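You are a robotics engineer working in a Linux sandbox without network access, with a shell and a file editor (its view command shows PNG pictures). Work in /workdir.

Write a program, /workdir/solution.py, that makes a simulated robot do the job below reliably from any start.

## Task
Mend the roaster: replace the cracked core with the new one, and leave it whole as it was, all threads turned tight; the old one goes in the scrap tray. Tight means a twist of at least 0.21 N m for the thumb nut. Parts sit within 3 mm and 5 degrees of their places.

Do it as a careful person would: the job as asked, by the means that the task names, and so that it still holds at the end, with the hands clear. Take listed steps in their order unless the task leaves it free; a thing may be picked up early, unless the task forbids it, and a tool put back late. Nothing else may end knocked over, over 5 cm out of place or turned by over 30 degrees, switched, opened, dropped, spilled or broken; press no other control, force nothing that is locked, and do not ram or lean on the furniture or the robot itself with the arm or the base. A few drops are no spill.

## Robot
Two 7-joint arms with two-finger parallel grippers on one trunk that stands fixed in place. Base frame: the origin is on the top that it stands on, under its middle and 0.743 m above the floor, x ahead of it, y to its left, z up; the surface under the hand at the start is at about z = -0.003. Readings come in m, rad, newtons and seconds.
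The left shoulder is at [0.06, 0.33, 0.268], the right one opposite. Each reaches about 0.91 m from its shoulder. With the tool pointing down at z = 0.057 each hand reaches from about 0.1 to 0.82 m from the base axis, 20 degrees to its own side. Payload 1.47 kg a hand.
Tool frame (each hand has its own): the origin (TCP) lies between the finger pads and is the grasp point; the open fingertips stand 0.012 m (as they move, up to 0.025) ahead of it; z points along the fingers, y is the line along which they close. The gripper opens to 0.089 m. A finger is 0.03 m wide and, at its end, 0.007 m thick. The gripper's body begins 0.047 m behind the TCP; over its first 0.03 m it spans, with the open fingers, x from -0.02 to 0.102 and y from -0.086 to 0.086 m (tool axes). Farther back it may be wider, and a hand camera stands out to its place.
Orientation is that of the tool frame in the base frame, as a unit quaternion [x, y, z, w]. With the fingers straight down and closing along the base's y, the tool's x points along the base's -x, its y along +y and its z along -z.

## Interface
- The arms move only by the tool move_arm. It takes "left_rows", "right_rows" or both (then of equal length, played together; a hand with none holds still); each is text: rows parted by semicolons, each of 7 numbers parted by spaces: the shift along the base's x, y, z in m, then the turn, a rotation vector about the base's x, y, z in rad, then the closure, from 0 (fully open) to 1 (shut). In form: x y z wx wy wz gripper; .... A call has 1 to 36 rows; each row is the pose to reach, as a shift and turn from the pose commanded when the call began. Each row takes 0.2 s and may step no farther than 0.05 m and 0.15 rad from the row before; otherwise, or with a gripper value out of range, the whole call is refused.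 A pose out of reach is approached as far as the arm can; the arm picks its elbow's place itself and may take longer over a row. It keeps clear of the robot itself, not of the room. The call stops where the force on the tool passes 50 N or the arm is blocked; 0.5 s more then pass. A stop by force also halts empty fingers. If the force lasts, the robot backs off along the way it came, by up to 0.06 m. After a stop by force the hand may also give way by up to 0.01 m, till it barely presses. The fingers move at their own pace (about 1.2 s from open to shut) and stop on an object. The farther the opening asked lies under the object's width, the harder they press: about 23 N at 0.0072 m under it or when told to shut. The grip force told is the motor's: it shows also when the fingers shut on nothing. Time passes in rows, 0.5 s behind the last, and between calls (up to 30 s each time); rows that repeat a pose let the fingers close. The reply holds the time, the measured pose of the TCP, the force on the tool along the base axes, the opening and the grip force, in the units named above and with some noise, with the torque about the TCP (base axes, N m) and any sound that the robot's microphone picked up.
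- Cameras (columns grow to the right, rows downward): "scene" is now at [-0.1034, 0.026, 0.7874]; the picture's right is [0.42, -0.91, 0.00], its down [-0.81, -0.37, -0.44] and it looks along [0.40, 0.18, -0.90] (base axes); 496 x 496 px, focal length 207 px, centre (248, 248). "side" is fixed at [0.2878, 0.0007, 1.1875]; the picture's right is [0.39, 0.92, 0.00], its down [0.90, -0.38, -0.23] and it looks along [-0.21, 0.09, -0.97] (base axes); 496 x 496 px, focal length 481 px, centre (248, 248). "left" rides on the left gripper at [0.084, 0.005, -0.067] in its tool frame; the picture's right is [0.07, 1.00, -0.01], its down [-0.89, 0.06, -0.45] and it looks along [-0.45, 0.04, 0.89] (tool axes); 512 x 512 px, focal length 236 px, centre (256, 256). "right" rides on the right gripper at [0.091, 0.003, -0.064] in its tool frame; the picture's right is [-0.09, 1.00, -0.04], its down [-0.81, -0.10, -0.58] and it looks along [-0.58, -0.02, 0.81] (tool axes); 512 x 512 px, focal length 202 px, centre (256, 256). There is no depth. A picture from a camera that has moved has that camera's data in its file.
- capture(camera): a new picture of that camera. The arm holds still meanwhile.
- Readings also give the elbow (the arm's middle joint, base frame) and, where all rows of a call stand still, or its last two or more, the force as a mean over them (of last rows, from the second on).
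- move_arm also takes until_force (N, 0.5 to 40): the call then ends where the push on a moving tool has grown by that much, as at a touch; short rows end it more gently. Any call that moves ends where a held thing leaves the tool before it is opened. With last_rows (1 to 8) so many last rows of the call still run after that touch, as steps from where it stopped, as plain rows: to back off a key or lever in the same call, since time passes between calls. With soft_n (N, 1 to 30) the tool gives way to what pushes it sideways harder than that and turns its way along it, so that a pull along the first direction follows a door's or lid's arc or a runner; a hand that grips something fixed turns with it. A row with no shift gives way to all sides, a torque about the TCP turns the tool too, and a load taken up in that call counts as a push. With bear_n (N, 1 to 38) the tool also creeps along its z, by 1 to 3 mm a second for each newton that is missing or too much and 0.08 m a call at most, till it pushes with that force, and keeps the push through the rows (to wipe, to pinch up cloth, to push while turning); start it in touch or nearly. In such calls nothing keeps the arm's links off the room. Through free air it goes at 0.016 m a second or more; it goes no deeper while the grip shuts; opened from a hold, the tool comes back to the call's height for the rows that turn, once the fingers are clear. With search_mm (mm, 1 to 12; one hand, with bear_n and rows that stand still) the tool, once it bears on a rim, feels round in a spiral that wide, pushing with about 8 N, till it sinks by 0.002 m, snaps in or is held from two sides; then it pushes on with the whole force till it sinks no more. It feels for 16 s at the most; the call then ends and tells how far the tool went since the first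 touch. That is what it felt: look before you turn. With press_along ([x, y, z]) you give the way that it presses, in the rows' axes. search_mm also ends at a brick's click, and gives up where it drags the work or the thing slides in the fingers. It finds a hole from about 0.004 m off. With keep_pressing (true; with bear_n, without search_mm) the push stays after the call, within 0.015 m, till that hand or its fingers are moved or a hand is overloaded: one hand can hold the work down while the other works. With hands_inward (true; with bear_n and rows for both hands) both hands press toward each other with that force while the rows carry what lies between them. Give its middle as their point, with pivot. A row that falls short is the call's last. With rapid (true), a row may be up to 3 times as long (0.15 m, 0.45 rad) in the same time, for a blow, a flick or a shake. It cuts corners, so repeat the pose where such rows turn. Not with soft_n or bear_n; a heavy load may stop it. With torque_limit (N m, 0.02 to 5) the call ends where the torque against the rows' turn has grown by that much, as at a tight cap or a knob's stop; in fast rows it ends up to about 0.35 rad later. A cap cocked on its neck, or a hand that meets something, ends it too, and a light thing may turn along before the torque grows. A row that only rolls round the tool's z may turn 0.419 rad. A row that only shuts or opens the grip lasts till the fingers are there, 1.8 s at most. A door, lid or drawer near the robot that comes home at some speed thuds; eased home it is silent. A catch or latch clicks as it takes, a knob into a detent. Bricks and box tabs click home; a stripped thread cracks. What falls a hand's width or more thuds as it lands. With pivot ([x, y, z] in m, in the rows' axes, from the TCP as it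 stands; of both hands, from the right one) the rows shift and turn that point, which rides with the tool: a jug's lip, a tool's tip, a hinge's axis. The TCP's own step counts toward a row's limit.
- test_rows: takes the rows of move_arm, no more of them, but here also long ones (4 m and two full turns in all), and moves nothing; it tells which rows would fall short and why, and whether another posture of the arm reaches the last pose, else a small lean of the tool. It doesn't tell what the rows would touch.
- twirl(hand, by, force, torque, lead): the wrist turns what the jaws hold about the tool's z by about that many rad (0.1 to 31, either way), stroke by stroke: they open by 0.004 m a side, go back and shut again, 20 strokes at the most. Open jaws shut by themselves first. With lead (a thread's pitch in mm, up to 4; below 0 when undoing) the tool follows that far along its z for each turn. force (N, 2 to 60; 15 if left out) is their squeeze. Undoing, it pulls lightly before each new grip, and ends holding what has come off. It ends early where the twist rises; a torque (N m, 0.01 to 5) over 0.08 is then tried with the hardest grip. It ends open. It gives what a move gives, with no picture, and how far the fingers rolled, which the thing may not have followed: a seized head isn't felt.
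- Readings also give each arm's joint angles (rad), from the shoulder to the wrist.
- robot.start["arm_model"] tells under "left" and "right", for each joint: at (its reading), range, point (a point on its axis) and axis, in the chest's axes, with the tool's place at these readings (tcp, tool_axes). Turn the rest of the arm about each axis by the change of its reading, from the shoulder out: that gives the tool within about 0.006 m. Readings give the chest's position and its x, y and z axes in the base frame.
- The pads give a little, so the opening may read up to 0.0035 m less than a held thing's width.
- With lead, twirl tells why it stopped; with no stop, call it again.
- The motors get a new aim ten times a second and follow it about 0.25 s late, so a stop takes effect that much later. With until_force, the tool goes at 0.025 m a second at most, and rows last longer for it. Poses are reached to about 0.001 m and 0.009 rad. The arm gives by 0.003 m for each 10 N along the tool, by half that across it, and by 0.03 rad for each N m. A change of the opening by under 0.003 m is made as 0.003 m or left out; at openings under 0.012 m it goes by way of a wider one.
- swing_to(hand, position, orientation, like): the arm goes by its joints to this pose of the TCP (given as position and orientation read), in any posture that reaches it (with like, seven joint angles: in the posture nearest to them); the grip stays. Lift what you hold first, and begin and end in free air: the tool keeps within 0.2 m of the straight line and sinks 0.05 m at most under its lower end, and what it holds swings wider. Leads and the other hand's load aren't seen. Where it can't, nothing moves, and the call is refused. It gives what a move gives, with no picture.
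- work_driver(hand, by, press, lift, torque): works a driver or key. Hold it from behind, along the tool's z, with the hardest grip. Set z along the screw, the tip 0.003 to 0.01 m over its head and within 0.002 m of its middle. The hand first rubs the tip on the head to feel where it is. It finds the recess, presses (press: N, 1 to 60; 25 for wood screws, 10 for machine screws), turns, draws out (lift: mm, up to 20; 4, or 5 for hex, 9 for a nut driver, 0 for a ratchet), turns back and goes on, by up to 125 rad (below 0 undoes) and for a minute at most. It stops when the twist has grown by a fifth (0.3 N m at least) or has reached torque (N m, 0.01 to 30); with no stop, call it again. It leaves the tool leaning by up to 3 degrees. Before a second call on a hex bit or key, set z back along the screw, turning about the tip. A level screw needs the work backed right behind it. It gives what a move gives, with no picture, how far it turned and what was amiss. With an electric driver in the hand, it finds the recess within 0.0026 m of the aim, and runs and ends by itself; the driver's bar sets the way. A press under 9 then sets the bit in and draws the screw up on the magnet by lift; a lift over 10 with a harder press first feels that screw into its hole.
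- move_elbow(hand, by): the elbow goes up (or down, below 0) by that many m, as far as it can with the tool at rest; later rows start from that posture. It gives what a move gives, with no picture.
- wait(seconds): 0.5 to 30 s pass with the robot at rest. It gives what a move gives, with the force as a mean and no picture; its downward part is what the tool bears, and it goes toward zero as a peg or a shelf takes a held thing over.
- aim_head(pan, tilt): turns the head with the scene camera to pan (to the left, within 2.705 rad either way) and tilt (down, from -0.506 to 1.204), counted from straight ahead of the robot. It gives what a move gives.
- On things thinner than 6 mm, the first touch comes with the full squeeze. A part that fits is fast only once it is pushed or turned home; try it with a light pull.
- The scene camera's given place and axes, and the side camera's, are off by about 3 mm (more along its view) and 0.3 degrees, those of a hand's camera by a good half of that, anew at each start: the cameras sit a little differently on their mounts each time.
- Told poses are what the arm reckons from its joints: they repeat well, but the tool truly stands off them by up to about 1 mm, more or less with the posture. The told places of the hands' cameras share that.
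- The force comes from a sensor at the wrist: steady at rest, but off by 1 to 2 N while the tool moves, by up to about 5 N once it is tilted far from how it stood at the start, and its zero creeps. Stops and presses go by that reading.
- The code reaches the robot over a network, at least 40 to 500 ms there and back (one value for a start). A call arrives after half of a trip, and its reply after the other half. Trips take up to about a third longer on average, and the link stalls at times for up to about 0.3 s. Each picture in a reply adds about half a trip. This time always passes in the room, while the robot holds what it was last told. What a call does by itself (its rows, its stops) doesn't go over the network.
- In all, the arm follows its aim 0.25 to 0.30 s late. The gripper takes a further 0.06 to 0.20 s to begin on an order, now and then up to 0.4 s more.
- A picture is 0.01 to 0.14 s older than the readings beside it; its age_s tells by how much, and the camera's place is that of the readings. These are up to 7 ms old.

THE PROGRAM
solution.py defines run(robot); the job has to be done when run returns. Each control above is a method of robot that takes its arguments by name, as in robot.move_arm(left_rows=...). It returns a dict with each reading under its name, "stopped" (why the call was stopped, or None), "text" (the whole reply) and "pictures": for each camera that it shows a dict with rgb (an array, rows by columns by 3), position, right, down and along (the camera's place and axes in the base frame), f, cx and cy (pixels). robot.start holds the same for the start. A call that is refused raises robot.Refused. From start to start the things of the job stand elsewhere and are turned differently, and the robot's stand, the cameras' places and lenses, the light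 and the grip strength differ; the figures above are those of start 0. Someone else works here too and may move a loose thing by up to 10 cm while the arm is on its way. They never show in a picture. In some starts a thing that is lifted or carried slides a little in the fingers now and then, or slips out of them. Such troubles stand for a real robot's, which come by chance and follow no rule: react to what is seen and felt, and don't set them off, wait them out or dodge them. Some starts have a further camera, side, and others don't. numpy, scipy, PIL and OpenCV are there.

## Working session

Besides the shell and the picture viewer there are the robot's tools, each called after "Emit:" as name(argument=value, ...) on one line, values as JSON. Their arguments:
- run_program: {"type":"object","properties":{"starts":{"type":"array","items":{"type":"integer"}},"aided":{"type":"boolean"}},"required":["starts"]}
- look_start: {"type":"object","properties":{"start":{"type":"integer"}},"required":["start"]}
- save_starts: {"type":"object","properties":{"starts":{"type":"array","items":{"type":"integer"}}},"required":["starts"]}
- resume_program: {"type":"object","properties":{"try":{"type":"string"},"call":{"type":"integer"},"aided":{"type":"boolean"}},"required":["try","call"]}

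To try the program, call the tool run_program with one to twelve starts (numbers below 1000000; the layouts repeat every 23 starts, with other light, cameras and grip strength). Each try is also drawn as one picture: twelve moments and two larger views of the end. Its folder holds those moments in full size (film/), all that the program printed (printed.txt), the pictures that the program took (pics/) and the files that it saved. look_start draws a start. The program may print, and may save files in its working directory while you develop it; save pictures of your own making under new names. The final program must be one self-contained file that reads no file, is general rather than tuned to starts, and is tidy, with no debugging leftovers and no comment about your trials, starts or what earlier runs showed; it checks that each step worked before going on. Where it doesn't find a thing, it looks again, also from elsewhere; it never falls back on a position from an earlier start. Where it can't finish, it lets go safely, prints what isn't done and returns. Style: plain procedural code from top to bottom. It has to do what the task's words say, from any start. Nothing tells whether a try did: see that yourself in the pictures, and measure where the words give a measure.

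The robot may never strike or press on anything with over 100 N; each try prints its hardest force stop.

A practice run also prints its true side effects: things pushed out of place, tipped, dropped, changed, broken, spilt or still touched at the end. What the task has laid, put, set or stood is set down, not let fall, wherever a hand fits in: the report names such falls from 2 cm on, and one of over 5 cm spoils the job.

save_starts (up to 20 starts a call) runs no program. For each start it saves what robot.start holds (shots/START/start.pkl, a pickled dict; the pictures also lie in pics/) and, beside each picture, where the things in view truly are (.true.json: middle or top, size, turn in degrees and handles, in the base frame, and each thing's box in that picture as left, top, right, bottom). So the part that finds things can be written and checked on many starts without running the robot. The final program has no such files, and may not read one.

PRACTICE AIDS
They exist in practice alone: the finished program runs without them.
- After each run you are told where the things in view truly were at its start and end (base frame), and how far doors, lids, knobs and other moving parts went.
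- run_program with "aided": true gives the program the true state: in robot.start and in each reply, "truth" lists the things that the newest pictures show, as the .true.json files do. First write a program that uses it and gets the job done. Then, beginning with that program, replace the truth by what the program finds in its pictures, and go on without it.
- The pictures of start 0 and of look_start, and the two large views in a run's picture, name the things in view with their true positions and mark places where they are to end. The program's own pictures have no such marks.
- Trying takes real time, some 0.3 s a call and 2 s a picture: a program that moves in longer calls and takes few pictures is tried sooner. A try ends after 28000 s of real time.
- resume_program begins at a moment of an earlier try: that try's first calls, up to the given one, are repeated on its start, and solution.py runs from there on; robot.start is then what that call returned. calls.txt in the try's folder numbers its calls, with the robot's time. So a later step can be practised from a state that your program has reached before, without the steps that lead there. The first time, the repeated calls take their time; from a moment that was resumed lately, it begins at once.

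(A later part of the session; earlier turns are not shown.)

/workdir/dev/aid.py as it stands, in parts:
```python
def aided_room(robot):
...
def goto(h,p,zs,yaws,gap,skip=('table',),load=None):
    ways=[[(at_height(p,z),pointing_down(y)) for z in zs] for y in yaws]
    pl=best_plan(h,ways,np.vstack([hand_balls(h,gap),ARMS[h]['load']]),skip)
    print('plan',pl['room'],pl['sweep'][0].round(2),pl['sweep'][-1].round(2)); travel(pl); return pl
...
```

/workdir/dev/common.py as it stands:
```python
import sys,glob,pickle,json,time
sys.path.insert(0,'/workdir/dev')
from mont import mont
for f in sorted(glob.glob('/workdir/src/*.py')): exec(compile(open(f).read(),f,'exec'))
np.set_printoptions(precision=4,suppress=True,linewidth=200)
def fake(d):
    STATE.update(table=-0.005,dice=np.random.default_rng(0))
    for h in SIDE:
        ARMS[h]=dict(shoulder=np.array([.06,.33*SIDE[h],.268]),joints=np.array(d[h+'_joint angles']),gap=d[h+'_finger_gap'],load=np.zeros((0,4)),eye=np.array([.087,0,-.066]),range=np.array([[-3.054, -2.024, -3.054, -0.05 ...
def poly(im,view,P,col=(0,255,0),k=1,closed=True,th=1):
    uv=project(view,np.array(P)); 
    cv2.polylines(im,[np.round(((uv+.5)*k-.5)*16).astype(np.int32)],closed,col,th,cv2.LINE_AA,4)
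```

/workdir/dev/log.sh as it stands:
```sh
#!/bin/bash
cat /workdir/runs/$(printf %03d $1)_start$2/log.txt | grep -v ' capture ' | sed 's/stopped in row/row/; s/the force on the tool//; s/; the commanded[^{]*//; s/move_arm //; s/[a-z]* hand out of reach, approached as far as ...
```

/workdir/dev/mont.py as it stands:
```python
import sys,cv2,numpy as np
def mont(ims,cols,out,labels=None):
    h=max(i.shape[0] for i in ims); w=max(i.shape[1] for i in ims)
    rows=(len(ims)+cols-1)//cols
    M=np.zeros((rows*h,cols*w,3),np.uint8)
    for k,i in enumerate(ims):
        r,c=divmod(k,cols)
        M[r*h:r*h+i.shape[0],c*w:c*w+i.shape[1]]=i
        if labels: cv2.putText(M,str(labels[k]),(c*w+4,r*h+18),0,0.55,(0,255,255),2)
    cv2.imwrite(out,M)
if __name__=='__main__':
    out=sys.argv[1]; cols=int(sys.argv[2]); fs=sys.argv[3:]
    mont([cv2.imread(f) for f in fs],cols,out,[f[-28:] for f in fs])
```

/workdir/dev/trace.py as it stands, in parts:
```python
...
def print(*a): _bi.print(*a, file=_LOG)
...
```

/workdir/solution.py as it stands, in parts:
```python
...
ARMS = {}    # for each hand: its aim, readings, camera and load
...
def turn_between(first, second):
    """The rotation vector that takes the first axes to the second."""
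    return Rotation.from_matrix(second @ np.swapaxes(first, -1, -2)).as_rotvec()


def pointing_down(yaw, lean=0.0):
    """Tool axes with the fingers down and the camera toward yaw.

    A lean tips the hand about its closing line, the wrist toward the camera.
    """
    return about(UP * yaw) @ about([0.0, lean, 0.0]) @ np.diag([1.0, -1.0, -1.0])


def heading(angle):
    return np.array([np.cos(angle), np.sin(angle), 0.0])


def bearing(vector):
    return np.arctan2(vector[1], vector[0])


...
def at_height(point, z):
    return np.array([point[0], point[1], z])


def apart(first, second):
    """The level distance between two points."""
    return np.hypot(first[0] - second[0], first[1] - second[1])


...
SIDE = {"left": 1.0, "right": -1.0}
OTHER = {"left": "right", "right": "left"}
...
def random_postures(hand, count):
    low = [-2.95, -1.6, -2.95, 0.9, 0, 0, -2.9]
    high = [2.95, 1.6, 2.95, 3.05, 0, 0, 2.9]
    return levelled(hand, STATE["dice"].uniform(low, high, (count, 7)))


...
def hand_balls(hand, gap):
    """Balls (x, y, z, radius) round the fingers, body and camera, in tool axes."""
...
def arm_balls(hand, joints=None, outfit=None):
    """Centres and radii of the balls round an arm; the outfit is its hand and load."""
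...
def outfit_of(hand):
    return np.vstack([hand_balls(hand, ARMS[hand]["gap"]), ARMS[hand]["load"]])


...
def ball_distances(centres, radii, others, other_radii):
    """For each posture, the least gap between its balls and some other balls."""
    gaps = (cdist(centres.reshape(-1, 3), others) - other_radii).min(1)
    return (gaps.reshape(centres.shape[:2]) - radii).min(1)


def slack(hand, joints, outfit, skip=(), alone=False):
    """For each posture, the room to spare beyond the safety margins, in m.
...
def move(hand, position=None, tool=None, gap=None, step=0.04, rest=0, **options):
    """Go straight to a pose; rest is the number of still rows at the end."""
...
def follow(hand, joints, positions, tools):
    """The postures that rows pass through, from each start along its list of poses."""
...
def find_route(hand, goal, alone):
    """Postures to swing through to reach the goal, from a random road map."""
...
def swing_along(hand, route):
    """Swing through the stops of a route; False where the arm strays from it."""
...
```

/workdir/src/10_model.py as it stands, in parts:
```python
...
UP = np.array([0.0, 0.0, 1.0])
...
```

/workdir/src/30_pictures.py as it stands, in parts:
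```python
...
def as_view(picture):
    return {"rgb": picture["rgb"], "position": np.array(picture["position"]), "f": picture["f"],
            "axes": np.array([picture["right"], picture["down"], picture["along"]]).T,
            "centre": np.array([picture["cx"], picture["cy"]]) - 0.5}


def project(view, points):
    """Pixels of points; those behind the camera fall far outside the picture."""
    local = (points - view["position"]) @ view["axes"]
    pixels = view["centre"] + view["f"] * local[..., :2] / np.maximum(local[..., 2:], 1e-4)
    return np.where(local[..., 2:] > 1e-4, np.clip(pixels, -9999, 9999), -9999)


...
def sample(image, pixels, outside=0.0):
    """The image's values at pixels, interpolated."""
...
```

```bash
cd /workdir; ls -l --time-style=full-iso runs/014*/printed.txt | cut -c30-; for s in 0 3 9 17 21 13; do echo == $s; dev/log.sh 14 $s | grep -v swing_to | grep -E 'twirl|NUT|torque|roaster base|g0.0[56]' | sed -E 's/(left|right) \[[-0-9.]*,[-0-9.]*,/[/; s/\{.by[^}]*\}//; s/\[0.1[0-9]*, 0.[0-9]*, 0.[12][0-9]*\]$//' | cut -c1-170 | paste - - | cut -c1-230; done
```

```text
27-01-04 10:22:25.860001995 +0000 runs/014_start0/printed.txt
27-01-04 10:22:30.944901202 +0000 runs/014_start13/printed.txt
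27-01-04 10:21:48.830474500 +0000 runs/014_start17/printed.txt
27-01-04 10:22:02.931675629 +0000 runs/014_start21/printed.txt
27-01-04 10:21:59.384218339 +0000 runs/014_start3/printed.txt
27-01-04 10:22:02.562718392 +0000 runs/014_start9/printed.txt
== 0
   NUT [-96.0]	#10 31.1 twirl [0.1942] yaw-2.71 F[-0.23,-0.29,-0.39] M[0.03,-0.06,0.] g0.04/0.1   {'fingers rolled': 0.995, 'strokes': 2}
   NUT [-108.0]	#13 36.3 [0.1941] yaw2.98 F[0.3,-3.5,0.8] M[-0.01,-0.1,0.29] g0.0257/23.1 {'torque_limit': 0.3}  
   NUT [-113.0]	#15 40.0 [0.1938] yaw2.38 F[-1.3,-2.,0.2] M[0.03,0.,0.31] g0.026/23.2 {'torque_limit': 0.4}  
   NUT [-114.0]	#17 43.3 [0.194] yaw1.78 F[-2.9,-2.,-0.2] M[-0.01,0.06,0.2] g0.0264/22.8 {'torque_limit': 0.5}  
   NUT [-114.0]	   NUT [-114.0]
   NUT [-114.0]	#45 78.7 [0.1921] yaw1.47 F[-1.01,0.98,-0.46] M[0.12,0.34,0.18] g0.0573/22.7   
     T roaster base [0.147, 0.15, 0.088] -96.0 0 [-0.003, 0.179] 	#47 80.7 [0.1922] yaw1.47 F[-0.61,3.95,-5.79] M[0.18,0.02,-0.06] g0.0573/22.9   
     T roaster base [0.147, 0.15, 0.088] -96.0 0 [-0.003, 0.179] 	#49 82.6 [0.1925] yaw1.47 F[-0.25,4.47,-9.22] M[0.24,0.17,0.05] g0.0573/22.5   
     T roaster base [0.147, 0.15, 0.088] -96.0 0 [-0.003, 0.179] 	#51 84.5 [0.1928] yaw1.47 F[-1.2,3.87,-11.96] M[0.23,0.,-0.01] g0.0573/22.9   
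     T roaster base [0.147, 0.149, 0.088] -96.0 0 [-0.003, 0.18] 	#53 86.5 [0.1932] yaw1.47 F[-0.78,3.08,-14.49] M[0.2,0.,-0.03] g0.0573/22.9   
     T roaster base [0.146, 0.149, 0.089] -96.0 1 [-0.003, 0.181] 	#55 88.5 [0.1979] yaw1.47 F[-1.47,1.86,-17.32] M[0.12,-0.03,-0.01] g0.0573/22.5   
     T roaster base [0.147, 0.15, 0.088] -96.0 0 [-0.003, 0.179] 	#57 89.9 [0.1979] yaw1.47 F[-4.6,-4.8,-4.2] M[-0.08,-0.11,-0.05] g0.0573/22.9   
== 3
   NUT [-65.0]	#9 25.7 twirl [0.1994] yaw-0.72 F[0.05,0.1,-0.13] M[-0.03,0.,-0.01] g0.041/0.0  the twist at the wrist rose to the torque asked f
   NUT [-75.0]	#12 31.4 [0.1993] yaw-1.31 F[-0.5,-0.7,0.1] M[-0.02,-0.08,0.44] g0.027/28.0 {'torque_limit': 0.3}  
   NUT [-86.0]	#14 34.6 [0.1993] yaw-1.91 F[-0.8,-0.1,0.] M[-0.01,0.01,0.31] g0.0274/28.3 {'torque_limit': 0.4}  
   NUT [-86.0]	#16 38.6 [0.1995] yaw-2.52 F[1.6,1.2,0.1] M[-0.11,-0.13,0.13] g0.0274/27.7 {'torque_limit': 0.5}  
   NUT [-87.0]	   NUT [-87.0]
   NUT [-87.0]	#43 77.8 [0.1985] yaw-1.14 F[-1.1,-1.14,1.27] M[-0.12,0.09,-0.01] g0.0589/27.9   
     T roaster base [0.187, -0.129, 0.091] -65.0 0 [-0.003, 0.184] 	#45 79.7 [0.1985] yaw-1.14 F[-0.95,-5.77,-3.48] M[-0.06,-0.22,0.04] g0.0589/27.2   
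     T roaster base [0.187, -0.129, 0.091] -65.0 0 [-0.003, 0.184] 	#47 81.5 [0.1986] yaw-1.14 F[-0.72,-6.81,-7.2] M[-0.17,-0.15,-0.09] g0.0589/27.2   
     T roaster base [0.187, -0.129, 0.091] -65.0 0 [-0.003, 0.184] 	#49 83.3 [0.1989] yaw-1.14 F[-0.72,-5.74,-10.81] M[-0.16,-0.11,0.] g0.0589/28.0   
     T roaster base [0.187, -0.129, 0.091] -65.0 0 [-0.003, 0.185] 	#51 85.2 [0.1994] yaw-1.14 F[-1.28,-5.09,-13.41] M[-0.18,-0.12,-0.04] g0.0589/27.6   
     T roaster base [0.187, -0.128, 0.091] -65.0 1 [-0.003, 0.186] 	#53 87.0 [0.1997] yaw-1.14 F[-1.28,-4.11,-16.24] M[-0.16,-0.08,-0.02] g0.0589/28.2   
     T roaster base [0.186, -0.128, 0.092] -65.0 1 [-0.003, 0.187] 	#55 88.5 [0.1988] yaw-1.14 F[-1.7,-3.8,-14.4] M[0.02,-0.04,0.] g0.0589/27.3   
== 9
   NUT [-73.0]	#9 28.4 twirl [0.1941] yaw-1.71 F[-0.33,-0.15,0.02] M[0.04,-0.04,0.] g0.0397/0.1   {'fingers rolled': 0.995, 'strokes': 2}
   NUT [-94.0]	#12 32.0 [0.1931] yaw-1.96 F[-0.3,-0.1,0.2] M[0.01,-0.05,-0.12] g0.0259/27.5 {'torque_limit': 0.3} row 6 the torque grew by the amount asked
   NUT [-94.0]	#14 33.5 [0.1929] yaw-1.98 F[-0.3,-0.5,-0.3] M[-0.14,-0.17,-0.04] g0.0259/27.8 {'torque_limit': 0.4} row 3 the torque grew by the amount asked
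   NUT [-94.0]	#16 37.3 [0.1927] yaw-2.57 F[-1.5,1.,1.] M[-0.01,-0.08,0.28] g0.0265/28.2 {'torque_limit': 0.5}  
   NUT [-95.0]	   NUT [-95.0]
   NUT [-95.0]	#47 78.4 [0.1928] yaw-1.27 F[-0.35,0.55,0.65] M[0.03,-0.46,0.3] g0.0572/27.6   
     T roaster base [0.15, -0.15, 0.087] -73.0 0 [-0.004, 0.178] 	#49 80.0 [0.1928] yaw-1.28 F[0.12,-1.1,-3.5] M[-0.1,-0.06,0.11] g0.0572/27.6   
     T roaster base [0.15, -0.15, 0.087] -73.0 0 [-0.004, 0.178] 	#51 81.7 [0.193] yaw-1.28 F[0.5,-3.26,-10.64] M[-0.18,0.11,-0.11] g0.0572/27.6   
     T roaster base [0.15, -0.149, 0.087] -73.0 0 [-0.004, 0.178] 	#53 83.3 [0.1932] yaw-1.27 F[0.77,-2.71,-13.68] M[-0.24,-0.01,0.02] g0.0572/27.0   
     T roaster base [0.15, -0.149, 0.087] -73.0 0 [-0.004, 0.179] 	#55 84.9 [0.1937] yaw-1.27 F[0.57,-0.66,-19.16] M[-0.09,-0.03,0.03] g0.0572/28.0   
     T roaster base [0.15, -0.149, 0.087] -72.0 0 [-0.004, 0.179] 	#57 86.5 [0.1979] yaw-1.27 F[1.22,-0.34,-18.63] M[-0.13,-0.08,0.02] g0.0572/27.6   
     T roaster base [0.15, -0.149, 0.087] -72.0 0 [-0.004, 0.178] 	#59 87.7 [0.1977] yaw-1.27 F[0.7,6.2,-7.6] M[0.01,0.,-0.05] g0.0572/27.6   
== 17
   NUT [-106.0]	#8 24.7 twirl [0.1819] yaw-0.92 F[0.,-0.21,-0.21] M[0.05,-0.01,0.01] g0.0376/0.0  the twist at the wrist rose to the torque asked
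   NUT [-123.0]	#11 28.0 [0.1816] yaw-0.92 F[0.4,0.,-0.1] M[-0.02,-0.01,-0.04] g0.0248/27.9 {'torque_limit': 0.3} row 2 the torque grew by the amount asked
   NUT [-123.0]	#13 31.6 [0.1816] yaw-1.52 F[-0.2,0.2,-0.1] M[0.01,0.07,0.23] g0.0253/27.6 {'torque_limit': 0.4}  
   NUT [-123.0]	#15 34.9 [0.1815] yaw-2.12 F[-3.,-0.4,-0.3] M[-0.02,0.06,0.18] g0.0253/28.2 {'torque_limit': 0.5}  
   NUT [-124.0]	   NUT [-124.0]
   NUT [-124.0]	#45 80.7 [0.1809] yaw1.29 F[0.38,1.46,-0.05] M[-0.06,-0.17,0.09] g0.0547/28.1   
     T roaster base [0.108, -0.156, 0.079] -106.0 0 [-0.007, 0.166] 	#47 82.5 [0.181] yaw1.29 F[1.99,1.55,-4.85] M[-0.11,-0.29,-0.03] g0.0547/27.8   
     T roaster base [0.108, -0.156, 0.079] -106.0 0 [-0.007, 0.166] 	#49 84.4 [0.1812] yaw1.29 F[2.62,-0.75,-11.62] M[-0.1,-0.06,-0.02] g0.0547/27.8   
     T roaster base [0.108, -0.156, 0.079] -106.0 0 [-0.008, 0.167] 	#51 86.2 [0.1819] yaw1.29 F[1.71,-2.09,-14.75] M[-0.14,-0.08,-0.01] g0.0547/28.0   
     T roaster base [0.108, -0.156, 0.08] -106.0 1 [-0.008, 0.168] 	#53 88.0 [0.1858] yaw1.29 F[1.62,-0.17,-15.02] M[-0.08,-0.04,-0.03] g0.0547/28.3   
     T roaster base [0.108, -0.156, 0.079] -106.0 0 [-0.008, 0.167] 	#55 89.9 [0.1886] yaw1.29 F[1.66,0.29,-15.42] M[-0.02,-0.06,-0.02] g0.0547/27.2   
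     T roaster base [0.108, -0.156, 0.079] -106.0 0 [-0.008, 0.167] 	#57 91.3 [0.1886] yaw1.29 F[-3.3,8.9,3.5] M[0.16,0.01,0.03] g0.0547/27.8   
== 21
   NUT [84.0]	#9 24.7 twirl [0.1891] yaw-0.54 F[-0.05,-0.26,0.33] M[0.04,-0.02,0.] g0.038/0.1  the twist at the wrist rose to the torque asked 
   NUT [73.0]	#12 29.8 [0.189] yaw-1.13 F[-0.2,-0.8,0.1] M[-0.03,0.09,0.14] g0.0248/22.2 {'torque_limit': 0.3}  
   NUT [69.0]	#14 33.0 [0.1889] yaw-1.73 F[-2.4,0.2,0.9] M[0.04,0.13,0.3] g0.0248/21.7 {'torque_limit': 0.4}  
   NUT [68.0]	#16 35.8 [0.1887] yaw-2.33 F[-3.1,0.8,0.3] M[-0.02,-0.05,0.22] g0.0252/22.1 {'torque_limit': 0.5}  
   NUT [68.0]	   NUT [67.0]
   NUT [67.0]	#43 69.9 [0.1875] yaw1.46 F[1.28,-0.97,0.47] M[0.02,-0.14,-0.04] g0.0544/22.0   
     T roaster base [0.104, -0.157, 0.085] 84.0 0 [-0.001, 0.172] 	#45 71.3 [0.1875] yaw1.46 F[1.53,-3.06,-3.66] M[-0.03,-0.1,0.15] g0.0544/21.7   
     T roaster base [0.104, -0.157, 0.085] 84.0 0 [-0.001, 0.172] 	#47 72.7 [0.1876] yaw1.46 F[1.97,-4.29,-7.6] M[-0.13,-0.04,-0.02] g0.0544/21.4   
     T roaster base [0.104, -0.157, 0.085] 84.0 0 [-0.001, 0.172] 	#49 74.1 [0.1883] yaw1.46 F[2.38,-3.43,-11.64] M[-0.08,-0.04,0.] g0.0544/21.9   
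     T roaster base [0.104, -0.156, 0.086] 84.0 1 [-0.002, 0.174] 	#51 75.5 [0.1914] yaw1.46 F[1.73,-2.04,-15.05] M[0.01,0.02,-0.01] g0.0544/21.8   
     T roaster base [0.104, -0.156, 0.086] 84.0 0 [-0.002, 0.173] 	#53 76.9 [0.1946] yaw1.46 F[1.83,-1.54,-15.1] M[-0.03,0.05,0.01] g0.0544/22.0   
     T roaster base [0.104, -0.157, 0.085] 84.0 0 [-0.001, 0.172] 	#55 77.9 [0.1946] yaw1.46 F[-0.5,7.1,3.7] M[0.16,-0.06,0.03] g0.0544/21.7   
== 13
   NUT [-107.0]	#8 25.9 twirl [0.2038] yaw-0.34 F[-0.13,-0.08,0.05] M[0.04,0.,0.] g0.0432/0.0  the twist at the wrist rose to the torque asked fo
   NUT [-117.0]	#11 31.3 [0.2037] yaw-0.82 F[-0.9,0.7,0.5] M[-0.04,-0.01,-0.17] g0.0271/20.8 {'torque_limit': 0.3} row 10 the torque grew by the amount asked
   NUT [-122.0]	#13 35.0 [0.2038] yaw-1.40 F[-2.1,-5.6,0.] M[-0.11,0.02,0.31] g0.0276/20.7 {'torque_limit': 0.4}  
   NUT [-122.0]	#15 38.7 [0.2037] yaw-2.01 F[-4.5,-1.1,0.6] M[0.04,0.1,0.27] g0.0281/20.9 {'torque_limit': 0.5}  
   NUT [-123.0]	   NUT [-123.0]
   NUT [-123.0]	#46 84.8 [0.2015] yaw-1.87 F[-0.06,-0.31,0.16] M[0.06,0.04,-0.07] g0.0607/20.4   
     T roaster base [0.172, -0.162, 0.091] -107.0 0 [-0.005, 0.187] 	#48 86.7 [0.2015] yaw-1.87 F[0.62,-3.25,-5.69] M[-0.07,-0.14,-0.01] g0.0607/20.3   
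     T roaster base [0.172, -0.162, 0.091] -107.0 0 [-0.005, 0.187] 	#50 88.7 [0.2016] yaw-1.87 F[1.1,-5.41,-9.91] M[-0.11,-0.08,-0.02] g0.0607/21.3   
     T roaster base [0.172, -0.162, 0.091] -107.0 0 [-0.005, 0.187] 	#52 90.6 [0.2017] yaw-1.87 F[1.63,-5.97,-12.88] M[-0.09,-0.03,-0.03] g0.0607/21.5   
     T roaster base [0.172, -0.162, 0.091] -107.0 0 [-0.005, 0.188] 	#54 92.5 [0.2024] yaw-1.87 F[1.85,-4.79,-16.02] M[-0.03,-0.03,0.01] g0.0607/21.0   
     T roaster base [0.173, -0.161, 0.092] -107.0 0 [-0.006, 0.189] 	#56 94.5 [0.2044] yaw-1.87 F[1.97,-4.47,-16.35] M[-0.06,-0.06,-0.01] g0.0607/20.9   
     T roaster base [0.173, -0.162, 0.091] -106.0 0 [-0.006, 0.188] 	#58 96.0 [0.2044] yaw-1.87 F[1.9,2.5,-11.6] M[0.02,-0.12,-0.03] g0.0607/20.7   
```

```bash
cd /workdir && cat > dev/e8.py <<'E'
import re
def run(robot):
    c,s,yw=aided_room(robot); z0=c[2]; h='left' if c[1]<0 else 'right'; o=OTHER[h]; sh=ARMS[o]['shoulder']
    nuts=sorted([c+heading(yw)*.0728*s*k for k in (1,-1)],key=lambda p:-apart(p,sh))
    z=z0+.171*s+.0265; p=nuts[1]; u=at_height(p-sh,0); print('nut dist',np.linalg.norm(u)); u/=np.linalg.norm(u)
    Q=random_postures(o,4000); Q[:,6]=ARMS[o]['joints'][6]; Q=Q[slack(o,Q,outfit_of(o))>.02]
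    C,R=arm_balls(o,Q); col=np.array([at_height(p,zz) for zz in np.arange(.24,.5,.03)])
    d=ball_distances(C[:,7:],R[7:],col,np.zeros(len(col)))
    for k in np.argsort(-d)[:5]:
        rt=find_route(o,Q[k],False)
        if rt is not None: swing_along(o,rt); print('other',Q[k].round(2),d[k]); break
    move(h,gap=.034)
    pl=goto(h,sh+u*.16,[z+.08],[bearing(u)],.034); A=ARMS[h]
    for lean in (0,.15,.3):
      for dy in (0,.5,-.5,1.,-1.,1.5,-1.5):
        tl=pointing_down(bearing(u)+dy,lean); tn=turn_between(A['tool'],tl)
        if abs(A['joints'][6]+SIDE[h]*tn[2]*.9)>2.9: continue
        ds=np.arange(.14,.0701,-.002)
        rows='; '.join(' '.join('%.5f'%v for v in [*(at_height(sh+u*d,z)-A['position']),*tn,A['closure']]) for d in ds)
        r=robot.test_rows(**{h+'_rows':rows}); m=re.search(r'\(row (\d+): ([^;]*);',r['text']); k=int(m[1])-1 if m else len(ds)-1
        sw,ok=follow(h,A['joints'],np.array([[A['position'],at_height(sh+u*ds[0],z),at_height(sh+u*ds[k],z)]]),np.array([[A['tool'],tl,tl]]))
        C,R=arm_balls(h,sw[0,-1],hand_balls(h,.034)); C2,R2=arm_balls(o); G=cdist(C[0],C2[0])-R[:,None]-R2
        print('NEAR lean',lean,'dy',dy,'d %.3f'%ds[k],'gap %.3f'%G.min(),np.array(np.unravel_index(G.argmin(),G.shape)),m and m[2][-14:])
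E
cat src/*.py dev/trace.py dev/aid.py dev/e8.py > solution.py
```

```text
(no output)
```

Emit:
run_program(starts=[1,17], aided=true)

```text
start 1: the program ran to its end; ended at 13 s after 16 calls; force stops 0; side effects: none; picture: runs/015_start1/film.png
truly, at the start (base frame, m): roaster base middle [0.039, 0.17, 0.079], turned 88.0 degrees; new core middle [0.091, -0.233, 0.051], turned 100.0 degrees; roaster jacket middle [0.034, 0.17, 0.097], turned 88.0 degrees; clamp yoke middle [0.034, 0.17, 0.149], turned 88.0 degrees; roaster lid middle [0.034, 0.17, 0.184], turned 88.0 degrees; thumb nut middle [0.032, 0.101, 0.162], turned 88.0 degrees; thumb nut middle [0.036, 0.239, 0.162], turned 88.0 degrees; scrap tray top [0.032, 0.492, -0.003], turned 96.0 degrees
truly, at the end (base frame, m): roaster base middle [0.039, 0.17, 0.079], turned 88.0 degrees; new core middle [0.091, -0.233, 0.051], turned 100.0 degrees; roaster jacket middle [0.034, 0.17, 0.097], turned 88.0 degrees; clamp yoke middle [0.034, 0.17, 0.149], turned 88.0 degrees; roaster lid middle [0.034, 0.17, 0.184], turned 88.0 degrees; thumb nut middle [0.032, 0.101, 0.162], turned 88.0 degrees; thumb nut middle [0.036, 0.239, 0.162], turned 88.0 degrees; scrap tray top [0.032, 0.492, -0.003], turned 96.0 degrees; leaflet middle [-0.229, 0.099, 0.129], turned 100.0 degrees; scrap tray middle [0.032, 0.492, 0.008], turned 96.0 degrees

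start 17: the program ran to its end; ended at 25 s after 19 calls; force stops 0; side effects: none; picture: runs/015_start17/film.png
truly, at the start (base frame, m): roaster base middle [0.108, -0.156, 0.079], turned -106.0 degrees; new core middle [0.152, 0.2, 0.051], turned -59.0 degrees; roaster jacket middle [0.114, -0.158, 0.098], turned -106.0 degrees; clamp yoke middle [0.114, -0.158, 0.151], turned -106.0 degrees; roaster lid middle [0.114, -0.158, 0.185], turned -106.0 degrees; thumb nut middle [0.133, -0.091, 0.163], turned -106.0 degrees; thumb nut middle [0.095, -0.225, 0.163], turned -106.0 degrees; scrap tray top [0.038, -0.561, -0.004], turned -85.0 degrees; leaflet middle [0.363, -0.212, 0.12], turned -107.0 degrees; scrap tray middle [0.038, -0.561, 0.007], turned -85.0 degrees; wire basket middle [0.46, 0.145, 0.048], turned -83.0 degrees
truly, at the end (base frame, m): roaster base middle [0.108, -0.156, 0.079], turned -106.0 degrees; new core middle [0.152, 0.2, 0.051], turned -59.0 degrees; roaster jacket middle [0.114, -0.158, 0.098], turned -106.0 degrees; clamp yoke middle [0.114, -0.158, 0.151], turned -106.0 degrees; roaster lid middle [0.114, -0.158, 0.185], turned -106.0 degrees; thumb nut middle [0.133, -0.091, 0.163], turned -106.0 degrees; thumb nut middle [0.095, -0.225, 0.163], turned -106.0 degrees; scrap tray top [0.038, -0.561, -0.004], turned -85.0 degrees; leaflet middle [0.363, -0.212, 0.12], turned -107.0 degrees; scrap tray middle [0.038, -0.561, 0.007], turned -85.0 degrees
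```

```bash
cd /workdir; for s in 1 17; do dev/log.sh 15 $s | grep -v '^#'; done
```

```text
nut dist 0.09395312685247482
other [-2.56  1.45  1.86  1.12 -1.58  1.88  2.47] 0.1087797847828865
plan 0.025 [ 0.59  0.24  1.16  1.82 -0.23  1.24 -2.64] [ 0.59  0.24  1.16  1.82 -0.23  1.24 -2.64]
NEAR lean 0 dy 0 d 0.122 gap 0.034 [42  5]  the other arm
NEAR lean 0 dy -0.5 d 0.114 gap 0.018 [35  5]  the other arm
NEAR lean 0 dy -1.0 d 0.116 gap 0.005 [34  5]  the other arm
NEAR lean 0 dy -1.5 d 0.124 gap -0.000 [34  5]  the other arm
NEAR lean 0.15 dy 0 d 0.110 gap 0.035 [41  6]  the other arm
NEAR lean 0.15 dy -0.5 d 0.106 gap 0.023 [35  5]  the other arm
NEAR lean 0.15 dy -1.0 d 0.108 gap 0.006 [34  5]  the other arm
NEAR lean 0.15 dy -1.5 d 0.124 gap 0.002 [34  5]  the other arm
NEAR lean 0.3 dy 0 d 0.096 gap 0.030 [31  3]  the other arm
NEAR lean 0.3 dy -0.5 d 0.096 gap 0.021 [31  3]  the other arm
NEAR lean 0.3 dy -1.0 d 0.100 gap 0.009 [34  5]  the other arm
NEAR lean 0.3 dy -1.5 d 0.122 gap 0.004 [34  5]  the other arm
nut dist 0.11059769980277902
other [ 2.51 -1.42  0.49  2.44  0.55  2.03  1.84] 0.12543973827563767
plan 0.025 [ 0.99  0.13  0.51  1.8  -0.07  1.23  2.77] [ 0.99  0.13  0.51  1.8  -0.07  1.23  2.77]
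NEAR lean 0 dy 0 d 0.128 gap 0.040 [42  5]  the other arm
NEAR lean 0 dy -0.5 d 0.128 gap 0.031 [35  5]  the other arm
NEAR lean 0 dy -1.0 d 0.118 gap 0.006 [34  5]  the other arm
NEAR lean 0 dy -1.5 d 0.126 gap 0.001 [34  5]  the other arm
NEAR lean 0.15 dy 0 d 0.114 gap 0.042 [35  5]  the other arm
NEAR lean 0.15 dy -0.5 d 0.118 gap 0.034 [35  5]  the other arm
NEAR lean 0.15 dy -1.0 d 0.108 gap 0.006 [34  5]  the other arm
NEAR lean 0.15 dy -1.5 d 0.124 gap 0.001 [34  5]  the other arm
NEAR lean 0.3 dy 0 d 0.100 gap 0.035 [31  3]  the other arm
NEAR lean 0.3 dy -0.5 d 0.104 gap 0.029 [31  3]  the other arm
NEAR lean 0.3 dy -1.0 d 0.100 gap 0.008 [34  5]  the other arm
NEAR lean 0.3 dy -1.5 d 0.120 gap 0.001 [34  5]  the other arm
```

```bash
cd /workdir && cat >> dev/common.py <<'E'
def load(run,n):
    r=glob.glob('/workdir/runs/'+(run if isinstance(run,str) else '%03d_*'%run))[0]
    d=pickle.load(open(f'{r}/c{int(n):03d}.pkl','rb'))
    (c,p),=d['pictures'].items(); p['rgb']=cv2.imdecode(p['rgb'],1); d['camera']=c; d['picture']=p
    return d
E
python3 - <<'E'
exec(open('/workdir/dev/common.py').read())
ims=[]
for run,n,cx,cy,w in [(11,136,265,190,130),(11,96,275,240,280),(11,49,250,250,220),(8,114,310,130,200),(8,114,185,230,90),(11,53,270,240,260)]:
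    im=load(run,n)['picture']['rgb'][...,::-1]
    ims.append(cv2.resize(cv2.getRectSubPix(np.ascontiguousarray(im),(w,w),(cx,cy)),(500,500),interpolation=cv2.INTER_CUBIC))
mont(ims,3,'pics/m.png')
E
```

```text
(no output)
```

View /workdir/pics/m.png

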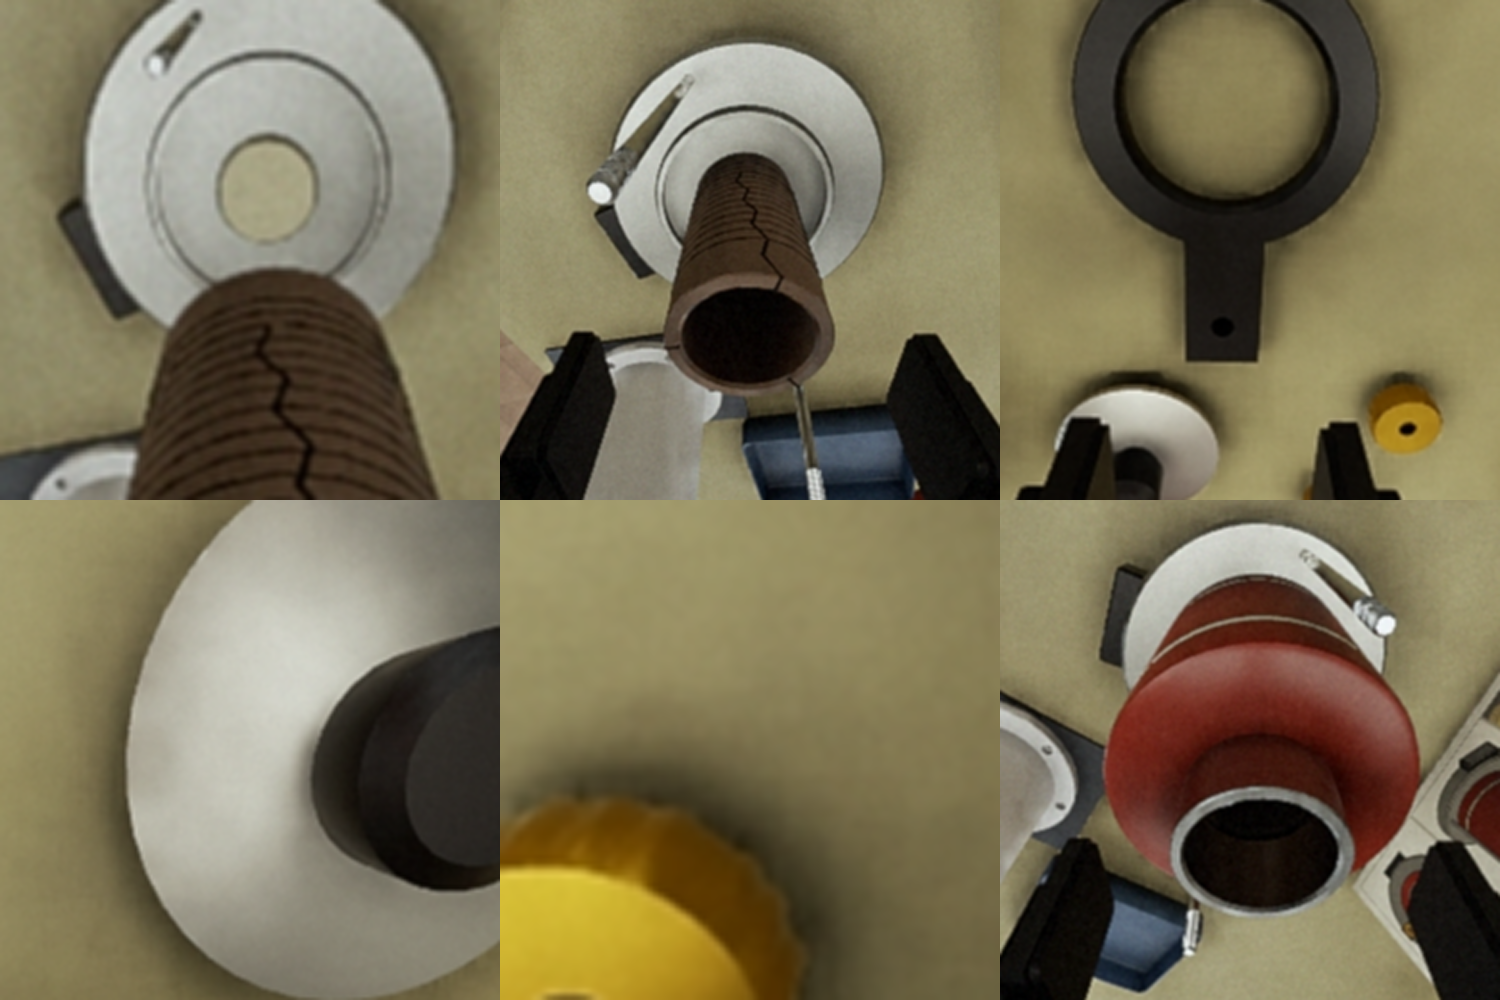

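```bash
cd /workdir && cat > dev/measure.py <<'E'
exec(open('/workdir/dev/common.py').read())
from scipy.optimize import minimize
S=0.965
def resp(v,c,r,z,th=np.linspace(0,2*np.pi,90,endpoint=False)):
    r=np.atleast_1d(r)[:,None]; 
    P=np.stack([c[0]+r*np.cos(th),c[1]+r*np.sin(th),np.full((len(r),len(th)),z)],-1); Tn=np.stack([-np.sin(th),np.cos(th),0*th],-1)
    a=project(v,P); t=project(v,P+1e-4*Tn)-a; t/=np.linalg.norm(t,axis=-1,keepdims=True); n=t[...,::-1]*[1,-1]
    g=np.linalg.norm(sample(v['im'],a+.6*n,np.nan)-sample(v['im'],a-.6*n,np.nan),axis=-1)-np.linalg.norm(sample(v['im'],a+.6*t,np.nan)-sample(v['im'],a-.6*t,np.nan),axis=-1)
    g=np.nan_to_num(g); return (g/(np.abs(g)+25)).mean(-1)
def go(name,run,n,c,z0,r0,zt,rs,zs,k=6):
    v=as_view(load(run,n)['picture']); v['im']=cv2.GaussianBlur(v['rgb'].astype(np.float32),(0,0),.6)
    best=max((resp(v,(c[0]+dx,c[1]+dy),r0*S,z0+zt*S)[0],dx,dy) for dx in np.arange(-.006,.006,.0004) for dy in np.arange(-.006,.006,.0004))
    o=minimize(lambda p:-resp(v,(c[0]+p[0]/1e3,c[1]+p[1]/1e3),p[2]/1e3*S,z0+zt*S)[0],[best[1]*1e3,best[2]*1e3,r0*1e3],method='Nelder-Mead',options=dict(initial_simplex=np.array([best[1]*1e3,best[2]*1e3,r0*1e3])+np.vstack([np.zeros(3),np.eye(3)*.3])))
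    c=(c[0]+o.x[0]/1e3,c[1]+o.x[1]/1e3); R=np.arange(*rs,.0002); Z=np.arange(*zs,.0004)
    H=np.array([resp(v,c,R*S,z0+z*S) for z in Z]); pk=np.argwhere((H==ndimage.maximum_filter(H,(7,7))))
    pk=sorted(pk,key=lambda p:-H[tuple(p)])[:k]
    print(name,run,n,o.x.round(2),' '.join('(r%.1f z%.1f %.2f)'%(R[j]*1e3,Z[i]*1e3,H[i,j]) for i,j in pk))
C=(.179,-.144); z0=-.0042
for rn in ((11,51),(11,53),(10,6),(10,28)): go('neck',*rn,C,z0,.0283,.191,(.02,.07),(.13,.2),7)
for rn in ((11,51),(11,53),(8,3)): go('jack low',*rn,C,z0,.0845,.030,(.05,.09),(.02,.13))
for rn in ((11,94),(11,96)): go('core',*rn,C,z0,.0293,.153,(.015,.035),(.14,.16),3)
for rn in ((11,94),(11,96),(11,136),(10,61)): go('base',*rn,C,z0,.083,.030,(.015,.095),(.0,.05),8)
for rn in ((11,49),): go('yoke',*rn,(.12,.159),z0,.043,.0108,(.02,.05),(-.003,.015),4)
for rn in ((8,110),(8,116),(8,19),(8,16)): go('lid',*rn,(.12,.03),z0,.0305,.009,(.005,.035),(-.003,.04),7)
for rn in ((8,3),): go('lid on',*rn,C,z0+.1835*S,.0305,.009,(.005,.035),(-.003,.04),7)
for rn in ((8,110),(8,116),(8,114)): go('nut',*rn,(.201,.02),z0,.013,.0158,(.001,.016),(-.003,.02),4)
go('nut',8,114,(.21,.07),z0,.013,.0158,(.001,.016),(-.003,.02),4)
for rn in ((11,53),(11,96),(10,28)): go('rod',*rn,(.1645,-.0753),z0,.0025,.181,(.001,.006),(.165,.185),3)
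E
python3 dev/measure.py; python3 - <<'E'
import json,glob,numpy as np
for n in (0,1,2,3,5,13,23,24):
    T={}
    for f in glob.glob(f'/workdir/shots/{n}/pics/*.true.json'):
        for t in json.load(open(f))['things']:
            if 'centre' in t: T[t['name']]=t
    z0=T['roaster base']['foot_top_z'][0]; s=(T['roaster lid']['foot_top_z'][1]-z0)/.22
    print(n,'%.3f'%s,' '.join(k.split()[-1]+str(np.round(np.array(t['size'])/s*1e3).astype(int)) for k,t in sorted(T.items()) if k not in('wire basket',)))
E
```

```text
neck 11 51 [ 0.22 -1.7  28.5 ] (r24.0 z189.6 0.75) (r26.2 z185.6 0.59) (r28.4 z190.8 0.58) (r57.8 z158.8 0.54) (r27.8 z188.0 0.53) (r59.8 z147.6 0.39) (r59.4 z144.4 0.35)
neck 11 53 [ 0.01 -1.58 28.22] (r23.8 z190.4 0.72) (r28.2 z191.2 0.59) (r26.4 z188.0 0.54) (r57.4 z159.2 0.46) (r58.2 z163.2 0.34) (r61.8 z153.2 0.26) (r58.8 z139.6 0.25)
neck 10 6 [-0.91 -0.72 28.41] (r28.4 z191.2 0.80) (r24.2 z189.6 0.76) (r25.4 z186.0 0.62) (r25.6 z190.4 0.59) (r58.6 z157.6 0.57) (r24.2 z193.6 0.54) (r32.2 z172.0 0.52)
neck 10 28 [-1.06 -1.68 28.21] (r23.8 z190.4 0.72) (r28.2 z191.2 0.65) (r27.6 z189.2 0.60) (r26.6 z187.6 0.57) (r57.2 z159.6 0.39) (r21.6 z194.4 0.34) (r57.8 z162.4 0.32)
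jack low 11 51 [ 0.45 -3.13 83.14] (r83.2 z24.8 0.37) (r83.4 z22.0 0.37) (r60.2 z32.4 0.33) (r60.0 z30.4 0.33) (r58.8 z20.0 0.31) (r60.6 z42.0 0.28)
jack low 11 53 [ 1.53 -4.61 84.49] (r84.4 z30.0 0.34) (r85.0 z20.0 0.32) (r84.8 z22.0 0.32) (r84.6 z36.0 0.29) (r60.4 z21.6 0.27) (r61.4 z33.6 0.27)
jack low 8 3 [ 3.24 -1.72 84.46] (r84.8 z20.0 0.34) (r62.4 z128.4 0.30) (r84.4 z30.0 0.30) (r61.0 z129.6 0.27) (r61.4 z25.6 0.26) (r61.6 z28.0 0.26)
core 11 94 [-2.3   0.03 29.04] (r23.0 z151.6 0.62) (r29.0 z153.2 0.48) (r26.6 z146.4 0.40)
core 11 96 [-2.12  0.79 29.01] (r22.8 z152.0 0.60) (r29.0 z152.8 0.49) (r25.4 z156.4 0.35)
base 11 94 [-2.78  0.22 81.44] (r81.4 z30.0 0.57) (r30.4 z41.2 0.46) (r53.2 z24.4 0.45) (r51.2 z29.6 0.45) (r51.2 z31.2 0.45) (r28.2 z24.4 0.40) (r54.2 z36.4 0.40) (r52.2 z16.4 0.39)
base 11 96 [-2.92  0.5  81.41] (r81.4 z30.0 0.56) (r51.2 z31.6 0.48) (r53.0 z26.0 0.48) (r51.6 z38.0 0.46) (r52.4 z22.4 0.44) (r50.0 z25.6 0.39) (r48.8 z38.8 0.38) (r29.4 z32.4 0.37)
base 11 136 [-3.   -1.07 82.34] (r20.4 z33.6 0.59) (r83.0 z22.0 0.58) (r23.8 z33.2 0.58) (r82.4 z30.0 0.58) (r82.4 z27.6 0.58) (r23.0 z24.0 0.56) (r21.4 z41.2 0.50) (r55.0 z33.2 0.50)
base 10 61 [-2.64  0.42 81.47] (r81.6 z29.6 0.61) (r53.0 z23.2 0.48) (r51.2 z31.2 0.48) (r53.4 z26.4 0.47) (r52.4 z18.4 0.44) (r22.4 z28.8 0.44) (r54.0 z39.2 0.44) (r19.2 z10.8 0.44)
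yoke 11 49 [-0.87 -0.53 43.13] (r30.4 z1.4 0.55) (r31.8 z-2.6 0.47) (r32.0 z11.0 0.45) (r43.2 z10.6 0.43)
lid 8 110 [ 0.98  1.13 31.21] (r11.0 z31.8 0.69) (r31.2 z9.0 0.67) (r8.0 z35.4 0.51) (r11.6 z25.4 0.48) (r11.2 z20.2 0.46) (r8.8 z38.6 0.43) (r13.8 z23.8 0.24)
lid 8 116 [ 0.96  0.99 31.16] (r11.0 z31.4 0.69) (r31.2 z9.0 0.65) (r11.6 z24.2 0.53) (r8.0 z35.0 0.50) (r8.8 z39.0 0.45) (r34.0 z1.4 0.28) (r8.0 z-2.2 0.23)
lid 8 19 [ 0.91 -0.12 30.86] (r11.4 z27.0 0.81) (r30.8 z9.0 0.70) (r9.0 z39.4 0.63) (r7.8 z34.2 0.54) (r34.8 z16.6 0.19) (r34.8 z5.8 0.17) (r18.2 z1.8 0.14)
lid 8 16 [-2.64  0.26 31.07] (r31.0 z9.0 0.53) (r11.0 z31.8 0.44) (r11.0 z18.6 0.42) (r8.0 z34.6 0.37) (r13.8 z24.6 0.26) (r5.0 z5.4 0.26) (r28.6 z0.6 0.25)
lid on 8 3 [ 1.02 -1.11 31.13] (r31.2 z9.0 0.78) (r11.0 z32.2 0.64) (r8.2 z35.8 0.43) (r11.2 z19.0 0.43) (r9.4 z15.4 0.40) (r6.2 z38.6 0.31) (r15.0 z26.2 0.29)
nut 8 110 [ 1.29  0.64 12.51] (r3.0 z15.8 0.87) (r12.6 z15.8 0.79) (r8.6 z3.8 0.36) (r15.8 z8.6 0.32)
nut 8 116 [ 1.21  0.45 12.5 ] (r3.0 z16.2 0.86) (r12.4 z15.8 0.77) (r8.8 z3.0 0.36) (r15.8 z8.2 0.30)
nut 8 114 [ 1.9   0.3  12.63] (r3.2 z15.8 0.80) (r12.6 z15.8 0.52) (r8.6 z8.2 0.28) (r5.8 z3.8 0.25)
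nut 8 114 [ 2.62  1.39 12.53] (r3.2 z15.8 0.69) (r12.6 z15.8 0.43) (r1.0 z3.0 0.38) (r7.6 z19.8 0.22)
rod 11 53 [-0.69 -2.26  2.07] (r2.0 z181.0 0.81) (r3.2 z178.2 0.38) (r3.0 z168.6 0.31)
rod 11 96 [-2.62 -0.7   2.06] (r2.0 z181.0 0.83) (r2.8 z171.0 0.30) (r1.0 z173.4 0.24)
rod 10 28 [-0.65 -2.26  2.06] (r2.0 z181.0 0.79) (r2.8 z169.0 0.51) (r4.6 z173.8 0.28)
0 1.000 yoke[175  87  11] core[ 59  59 123] base[169 181 181] jacket[118 118 162] lid[61 61 36] nut[27 27 16]
1 0.950 yoke[176  86  11] core[ 59  59 123] base[169 181 181] jacket[118 118 162] lid[61 61 37] nut[26 26 16]
2 0.964 yoke[175  86  10] leaflet[404 185 255] core[ 59  59 123] base[169 182 182] jacket[118 118 162] lid[61 61 36] nut[27 27 16]
3 1.027 yoke[176  87  11] leaflet[384 176 242] core[ 59  59 124] base[170 182 182] jacket[119 119 162] lid[61 61 37] tray[154 158  27] nut[26 26 16]
5 0.955 yoke[176  87  10] leaflet[445 204 281] core[ 60  60 124] base[170 181 181] jacket[118 118 162] lid[61 61 37] nut[26 26 16]
13 1.059 yoke[176  87  11] leaflet[384 176 243] core[ 59  59 124] base[170 182 182] jacket[119 119 162] lid[61 61 37] tray[140 160  26] nut[26 26 16]
23 1.000 yoke[175  87  11] core[ 59  59 123] base[169 181 181] jacket[118 118 162] lid[61 61 36] nut[27 27 16]
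24 0.950 yoke[176  86  11] core[ 59  59 123] base[169 181 181] jacket[118 118 162] lid[61 61 37] nut[26 26 16]
```

Emit:
save_starts(starts=[26,27,28,29,30,31,32,33,34,35,36,37,38,39,40,41,42,43,44,45])

```text
shots/26: start.pkl, pics/000_scene.true.json, pics/000_right.true.json, pics/000_left.true.json, pics/000_side.true.json
shots/27: start.pkl, pics/000_scene.true.json, pics/000_right.true.json, pics/000_left.true.json, pics/000_side.true.json
shots/28: start.pkl, pics/000_scene.true.json, pics/000_right.true.json, pics/000_left.true.json, pics/000_side.true.json
shots/29: start.pkl, pics/000_scene.true.json, pics/000_right.true.json, pics/000_left.true.json, pics/000_side.true.json
shots/30: start.pkl, pics/000_scene.true.json, pics/000_right.true.json, pics/000_left.true.json, pics/000_side.true.json
shots/31: start.pkl, pics/000_scene.true.json, pics/000_right.true.json, pics/000_left.true.json, pics/000_side.true.json
shots/32: start.pkl, pics/000_scene.true.json, pics/000_right.true.json, pics/000_left.true.json, pics/000_side.true.json
shots/33: start.pkl, pics/000_scene.true.json, pics/000_right.true.json, pics/000_left.true.json, pics/000_side.true.json
shots/34: start.pkl, pics/000_scene.true.json, pics/000_right.true.json, pics/000_left.true.json, pics/000_side.true.json
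shots/35: start.pkl, pics/000_scene.true.json, pics/000_right.true.json, pics/000_left.true.json, pics/000_side.true.json
shots/36: start.pkl, pics/000_scene.true.json, pics/000_right.true.json, pics/000_left.true.json, pics/000_side.true.json
shots/37: start.pkl, pics/000_scene.true.json, pics/000_right.true.json, pics/000_left.true.json, pics/000_side.true.json
shots/38: start.pkl, pics/000_scene.true.json, pics/000_right.true.json, pics/000_left.true.json, pics/000_side.true.json
shots/39: start.pkl, pics/000_scene.true.json, pics/000_right.true.json, pics/000_left.true.json, pics/000_side.true.json
shots/40: start.pkl, pics/000_scene.true.json, pics/000_right.true.json, pics/000_left.true.json, pics/000_side.true.json
shots/41: start.pkl, pics/000_scene.true.json, pics/000_right.true.json, pics/000_left.true.json, pics/000_side.true.json
shots/42: start.pkl, pics/000_scene.true.json, pics/000_right.true.json, pics/000_left.true.json, pics/000_side.true.json
shots/43: start.pkl, pics/000_scene.true.json, pics/000_right.true.json, pics/000_left.true.json, pics/000_side.true.json
shots/44: start.pkl, pics/000_scene.true.json, pics/000_right.true.json, pics/000_left.true.json, pics/000_side.true.json
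shots/45: start.pkl, pics/000_scene.true.json, pics/000_right.true.json, pics/000_left.true.json, pics/000_side.true.json
```

```bash
cd /workdir && cat >> dev/common.py <<'E'
def truth(n):
    T={}
    for m in (n%23,n%23+23):
      for f in sorted(glob.glob(f'/workdir/shots/{m}/pics/*.true.json')):
        for t in json.load(open(f))['things']:
            if 'centre' in t or t['name'] not in T: T[t['name']]=t
    z0=T['roaster base']['foot_top_z'][0]; T['z0']=z0; T['s']=(T['roaster lid']['foot_top_z'][1]-z0)/.22; T['c']=at_height(T['roaster jacket']['centre'],z0); T['yaw']=np.radians(T['roaster base']['yaw'])
    return T
def shot(n): return pickle.load(open(f'/workdir/shots/{n}/start.pkl','rb'))
E
python3 - <<'E'
exec(open('/workdir/dev/common.py').read())
ims=[]
for n in range(46):
    T=truth(n); v=as_view(shot(n)['pictures']['scene']); u=project(v,T['c']+UP*.1)
    ims.append(cv2.resize(cv2.getRectSubPix(np.ascontiguousarray(v['rgb'][...,::-1]),(130,130),tuple(u)),(195,195),interpolation=cv2.INTER_CUBIC))
mont(ims,8,'pics/m.png',list(range(46)))
import json
for n in (3,5,8):
  for m in (n,n+23): print(m,[(t['name'],t.get('centre') or t['top']) for t in json.load(open(f'shots/{m}/pics/000_scene.true.json'))['things'] if t['name'] in('roaster base','new core','leaflet')])
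E
```

```text
3 [('roaster base', [0.187, -0.129, 0.091]), ('new core', [0.052, 0.123, 0.061]), ('leaflet', [0.451, -0.252, 0.122])]
26 [('roaster base', [0.187, -0.129, 0.091]), ('new core', [0.052, 0.123, 0.061]), ('leaflet', [0.451, -0.252, 0.122])]
5 [('roaster base', [0.113, -0.139, 0.081]), ('new core', [0.167, 0.149, 0.054]), ('leaflet', [0.515, -0.052, 0.129])]
28 [('roaster base', [0.113, -0.139, 0.081]), ('new core', [0.167, 0.149, 0.054]), ('leaflet', [0.515, -0.052, 0.129])]
8 [('roaster base', [0.173, 0.16, 0.082]), ('new core', [0.273, 0.468, 0.054]), ('leaflet', [0.39, 0.016, 0.126])]
31 [('roaster base', [0.173, 0.16, 0.082]), ('new core', [0.273, 0.468, 0.054]), ('leaflet', [0.39, 0.016, 0.126])]
```

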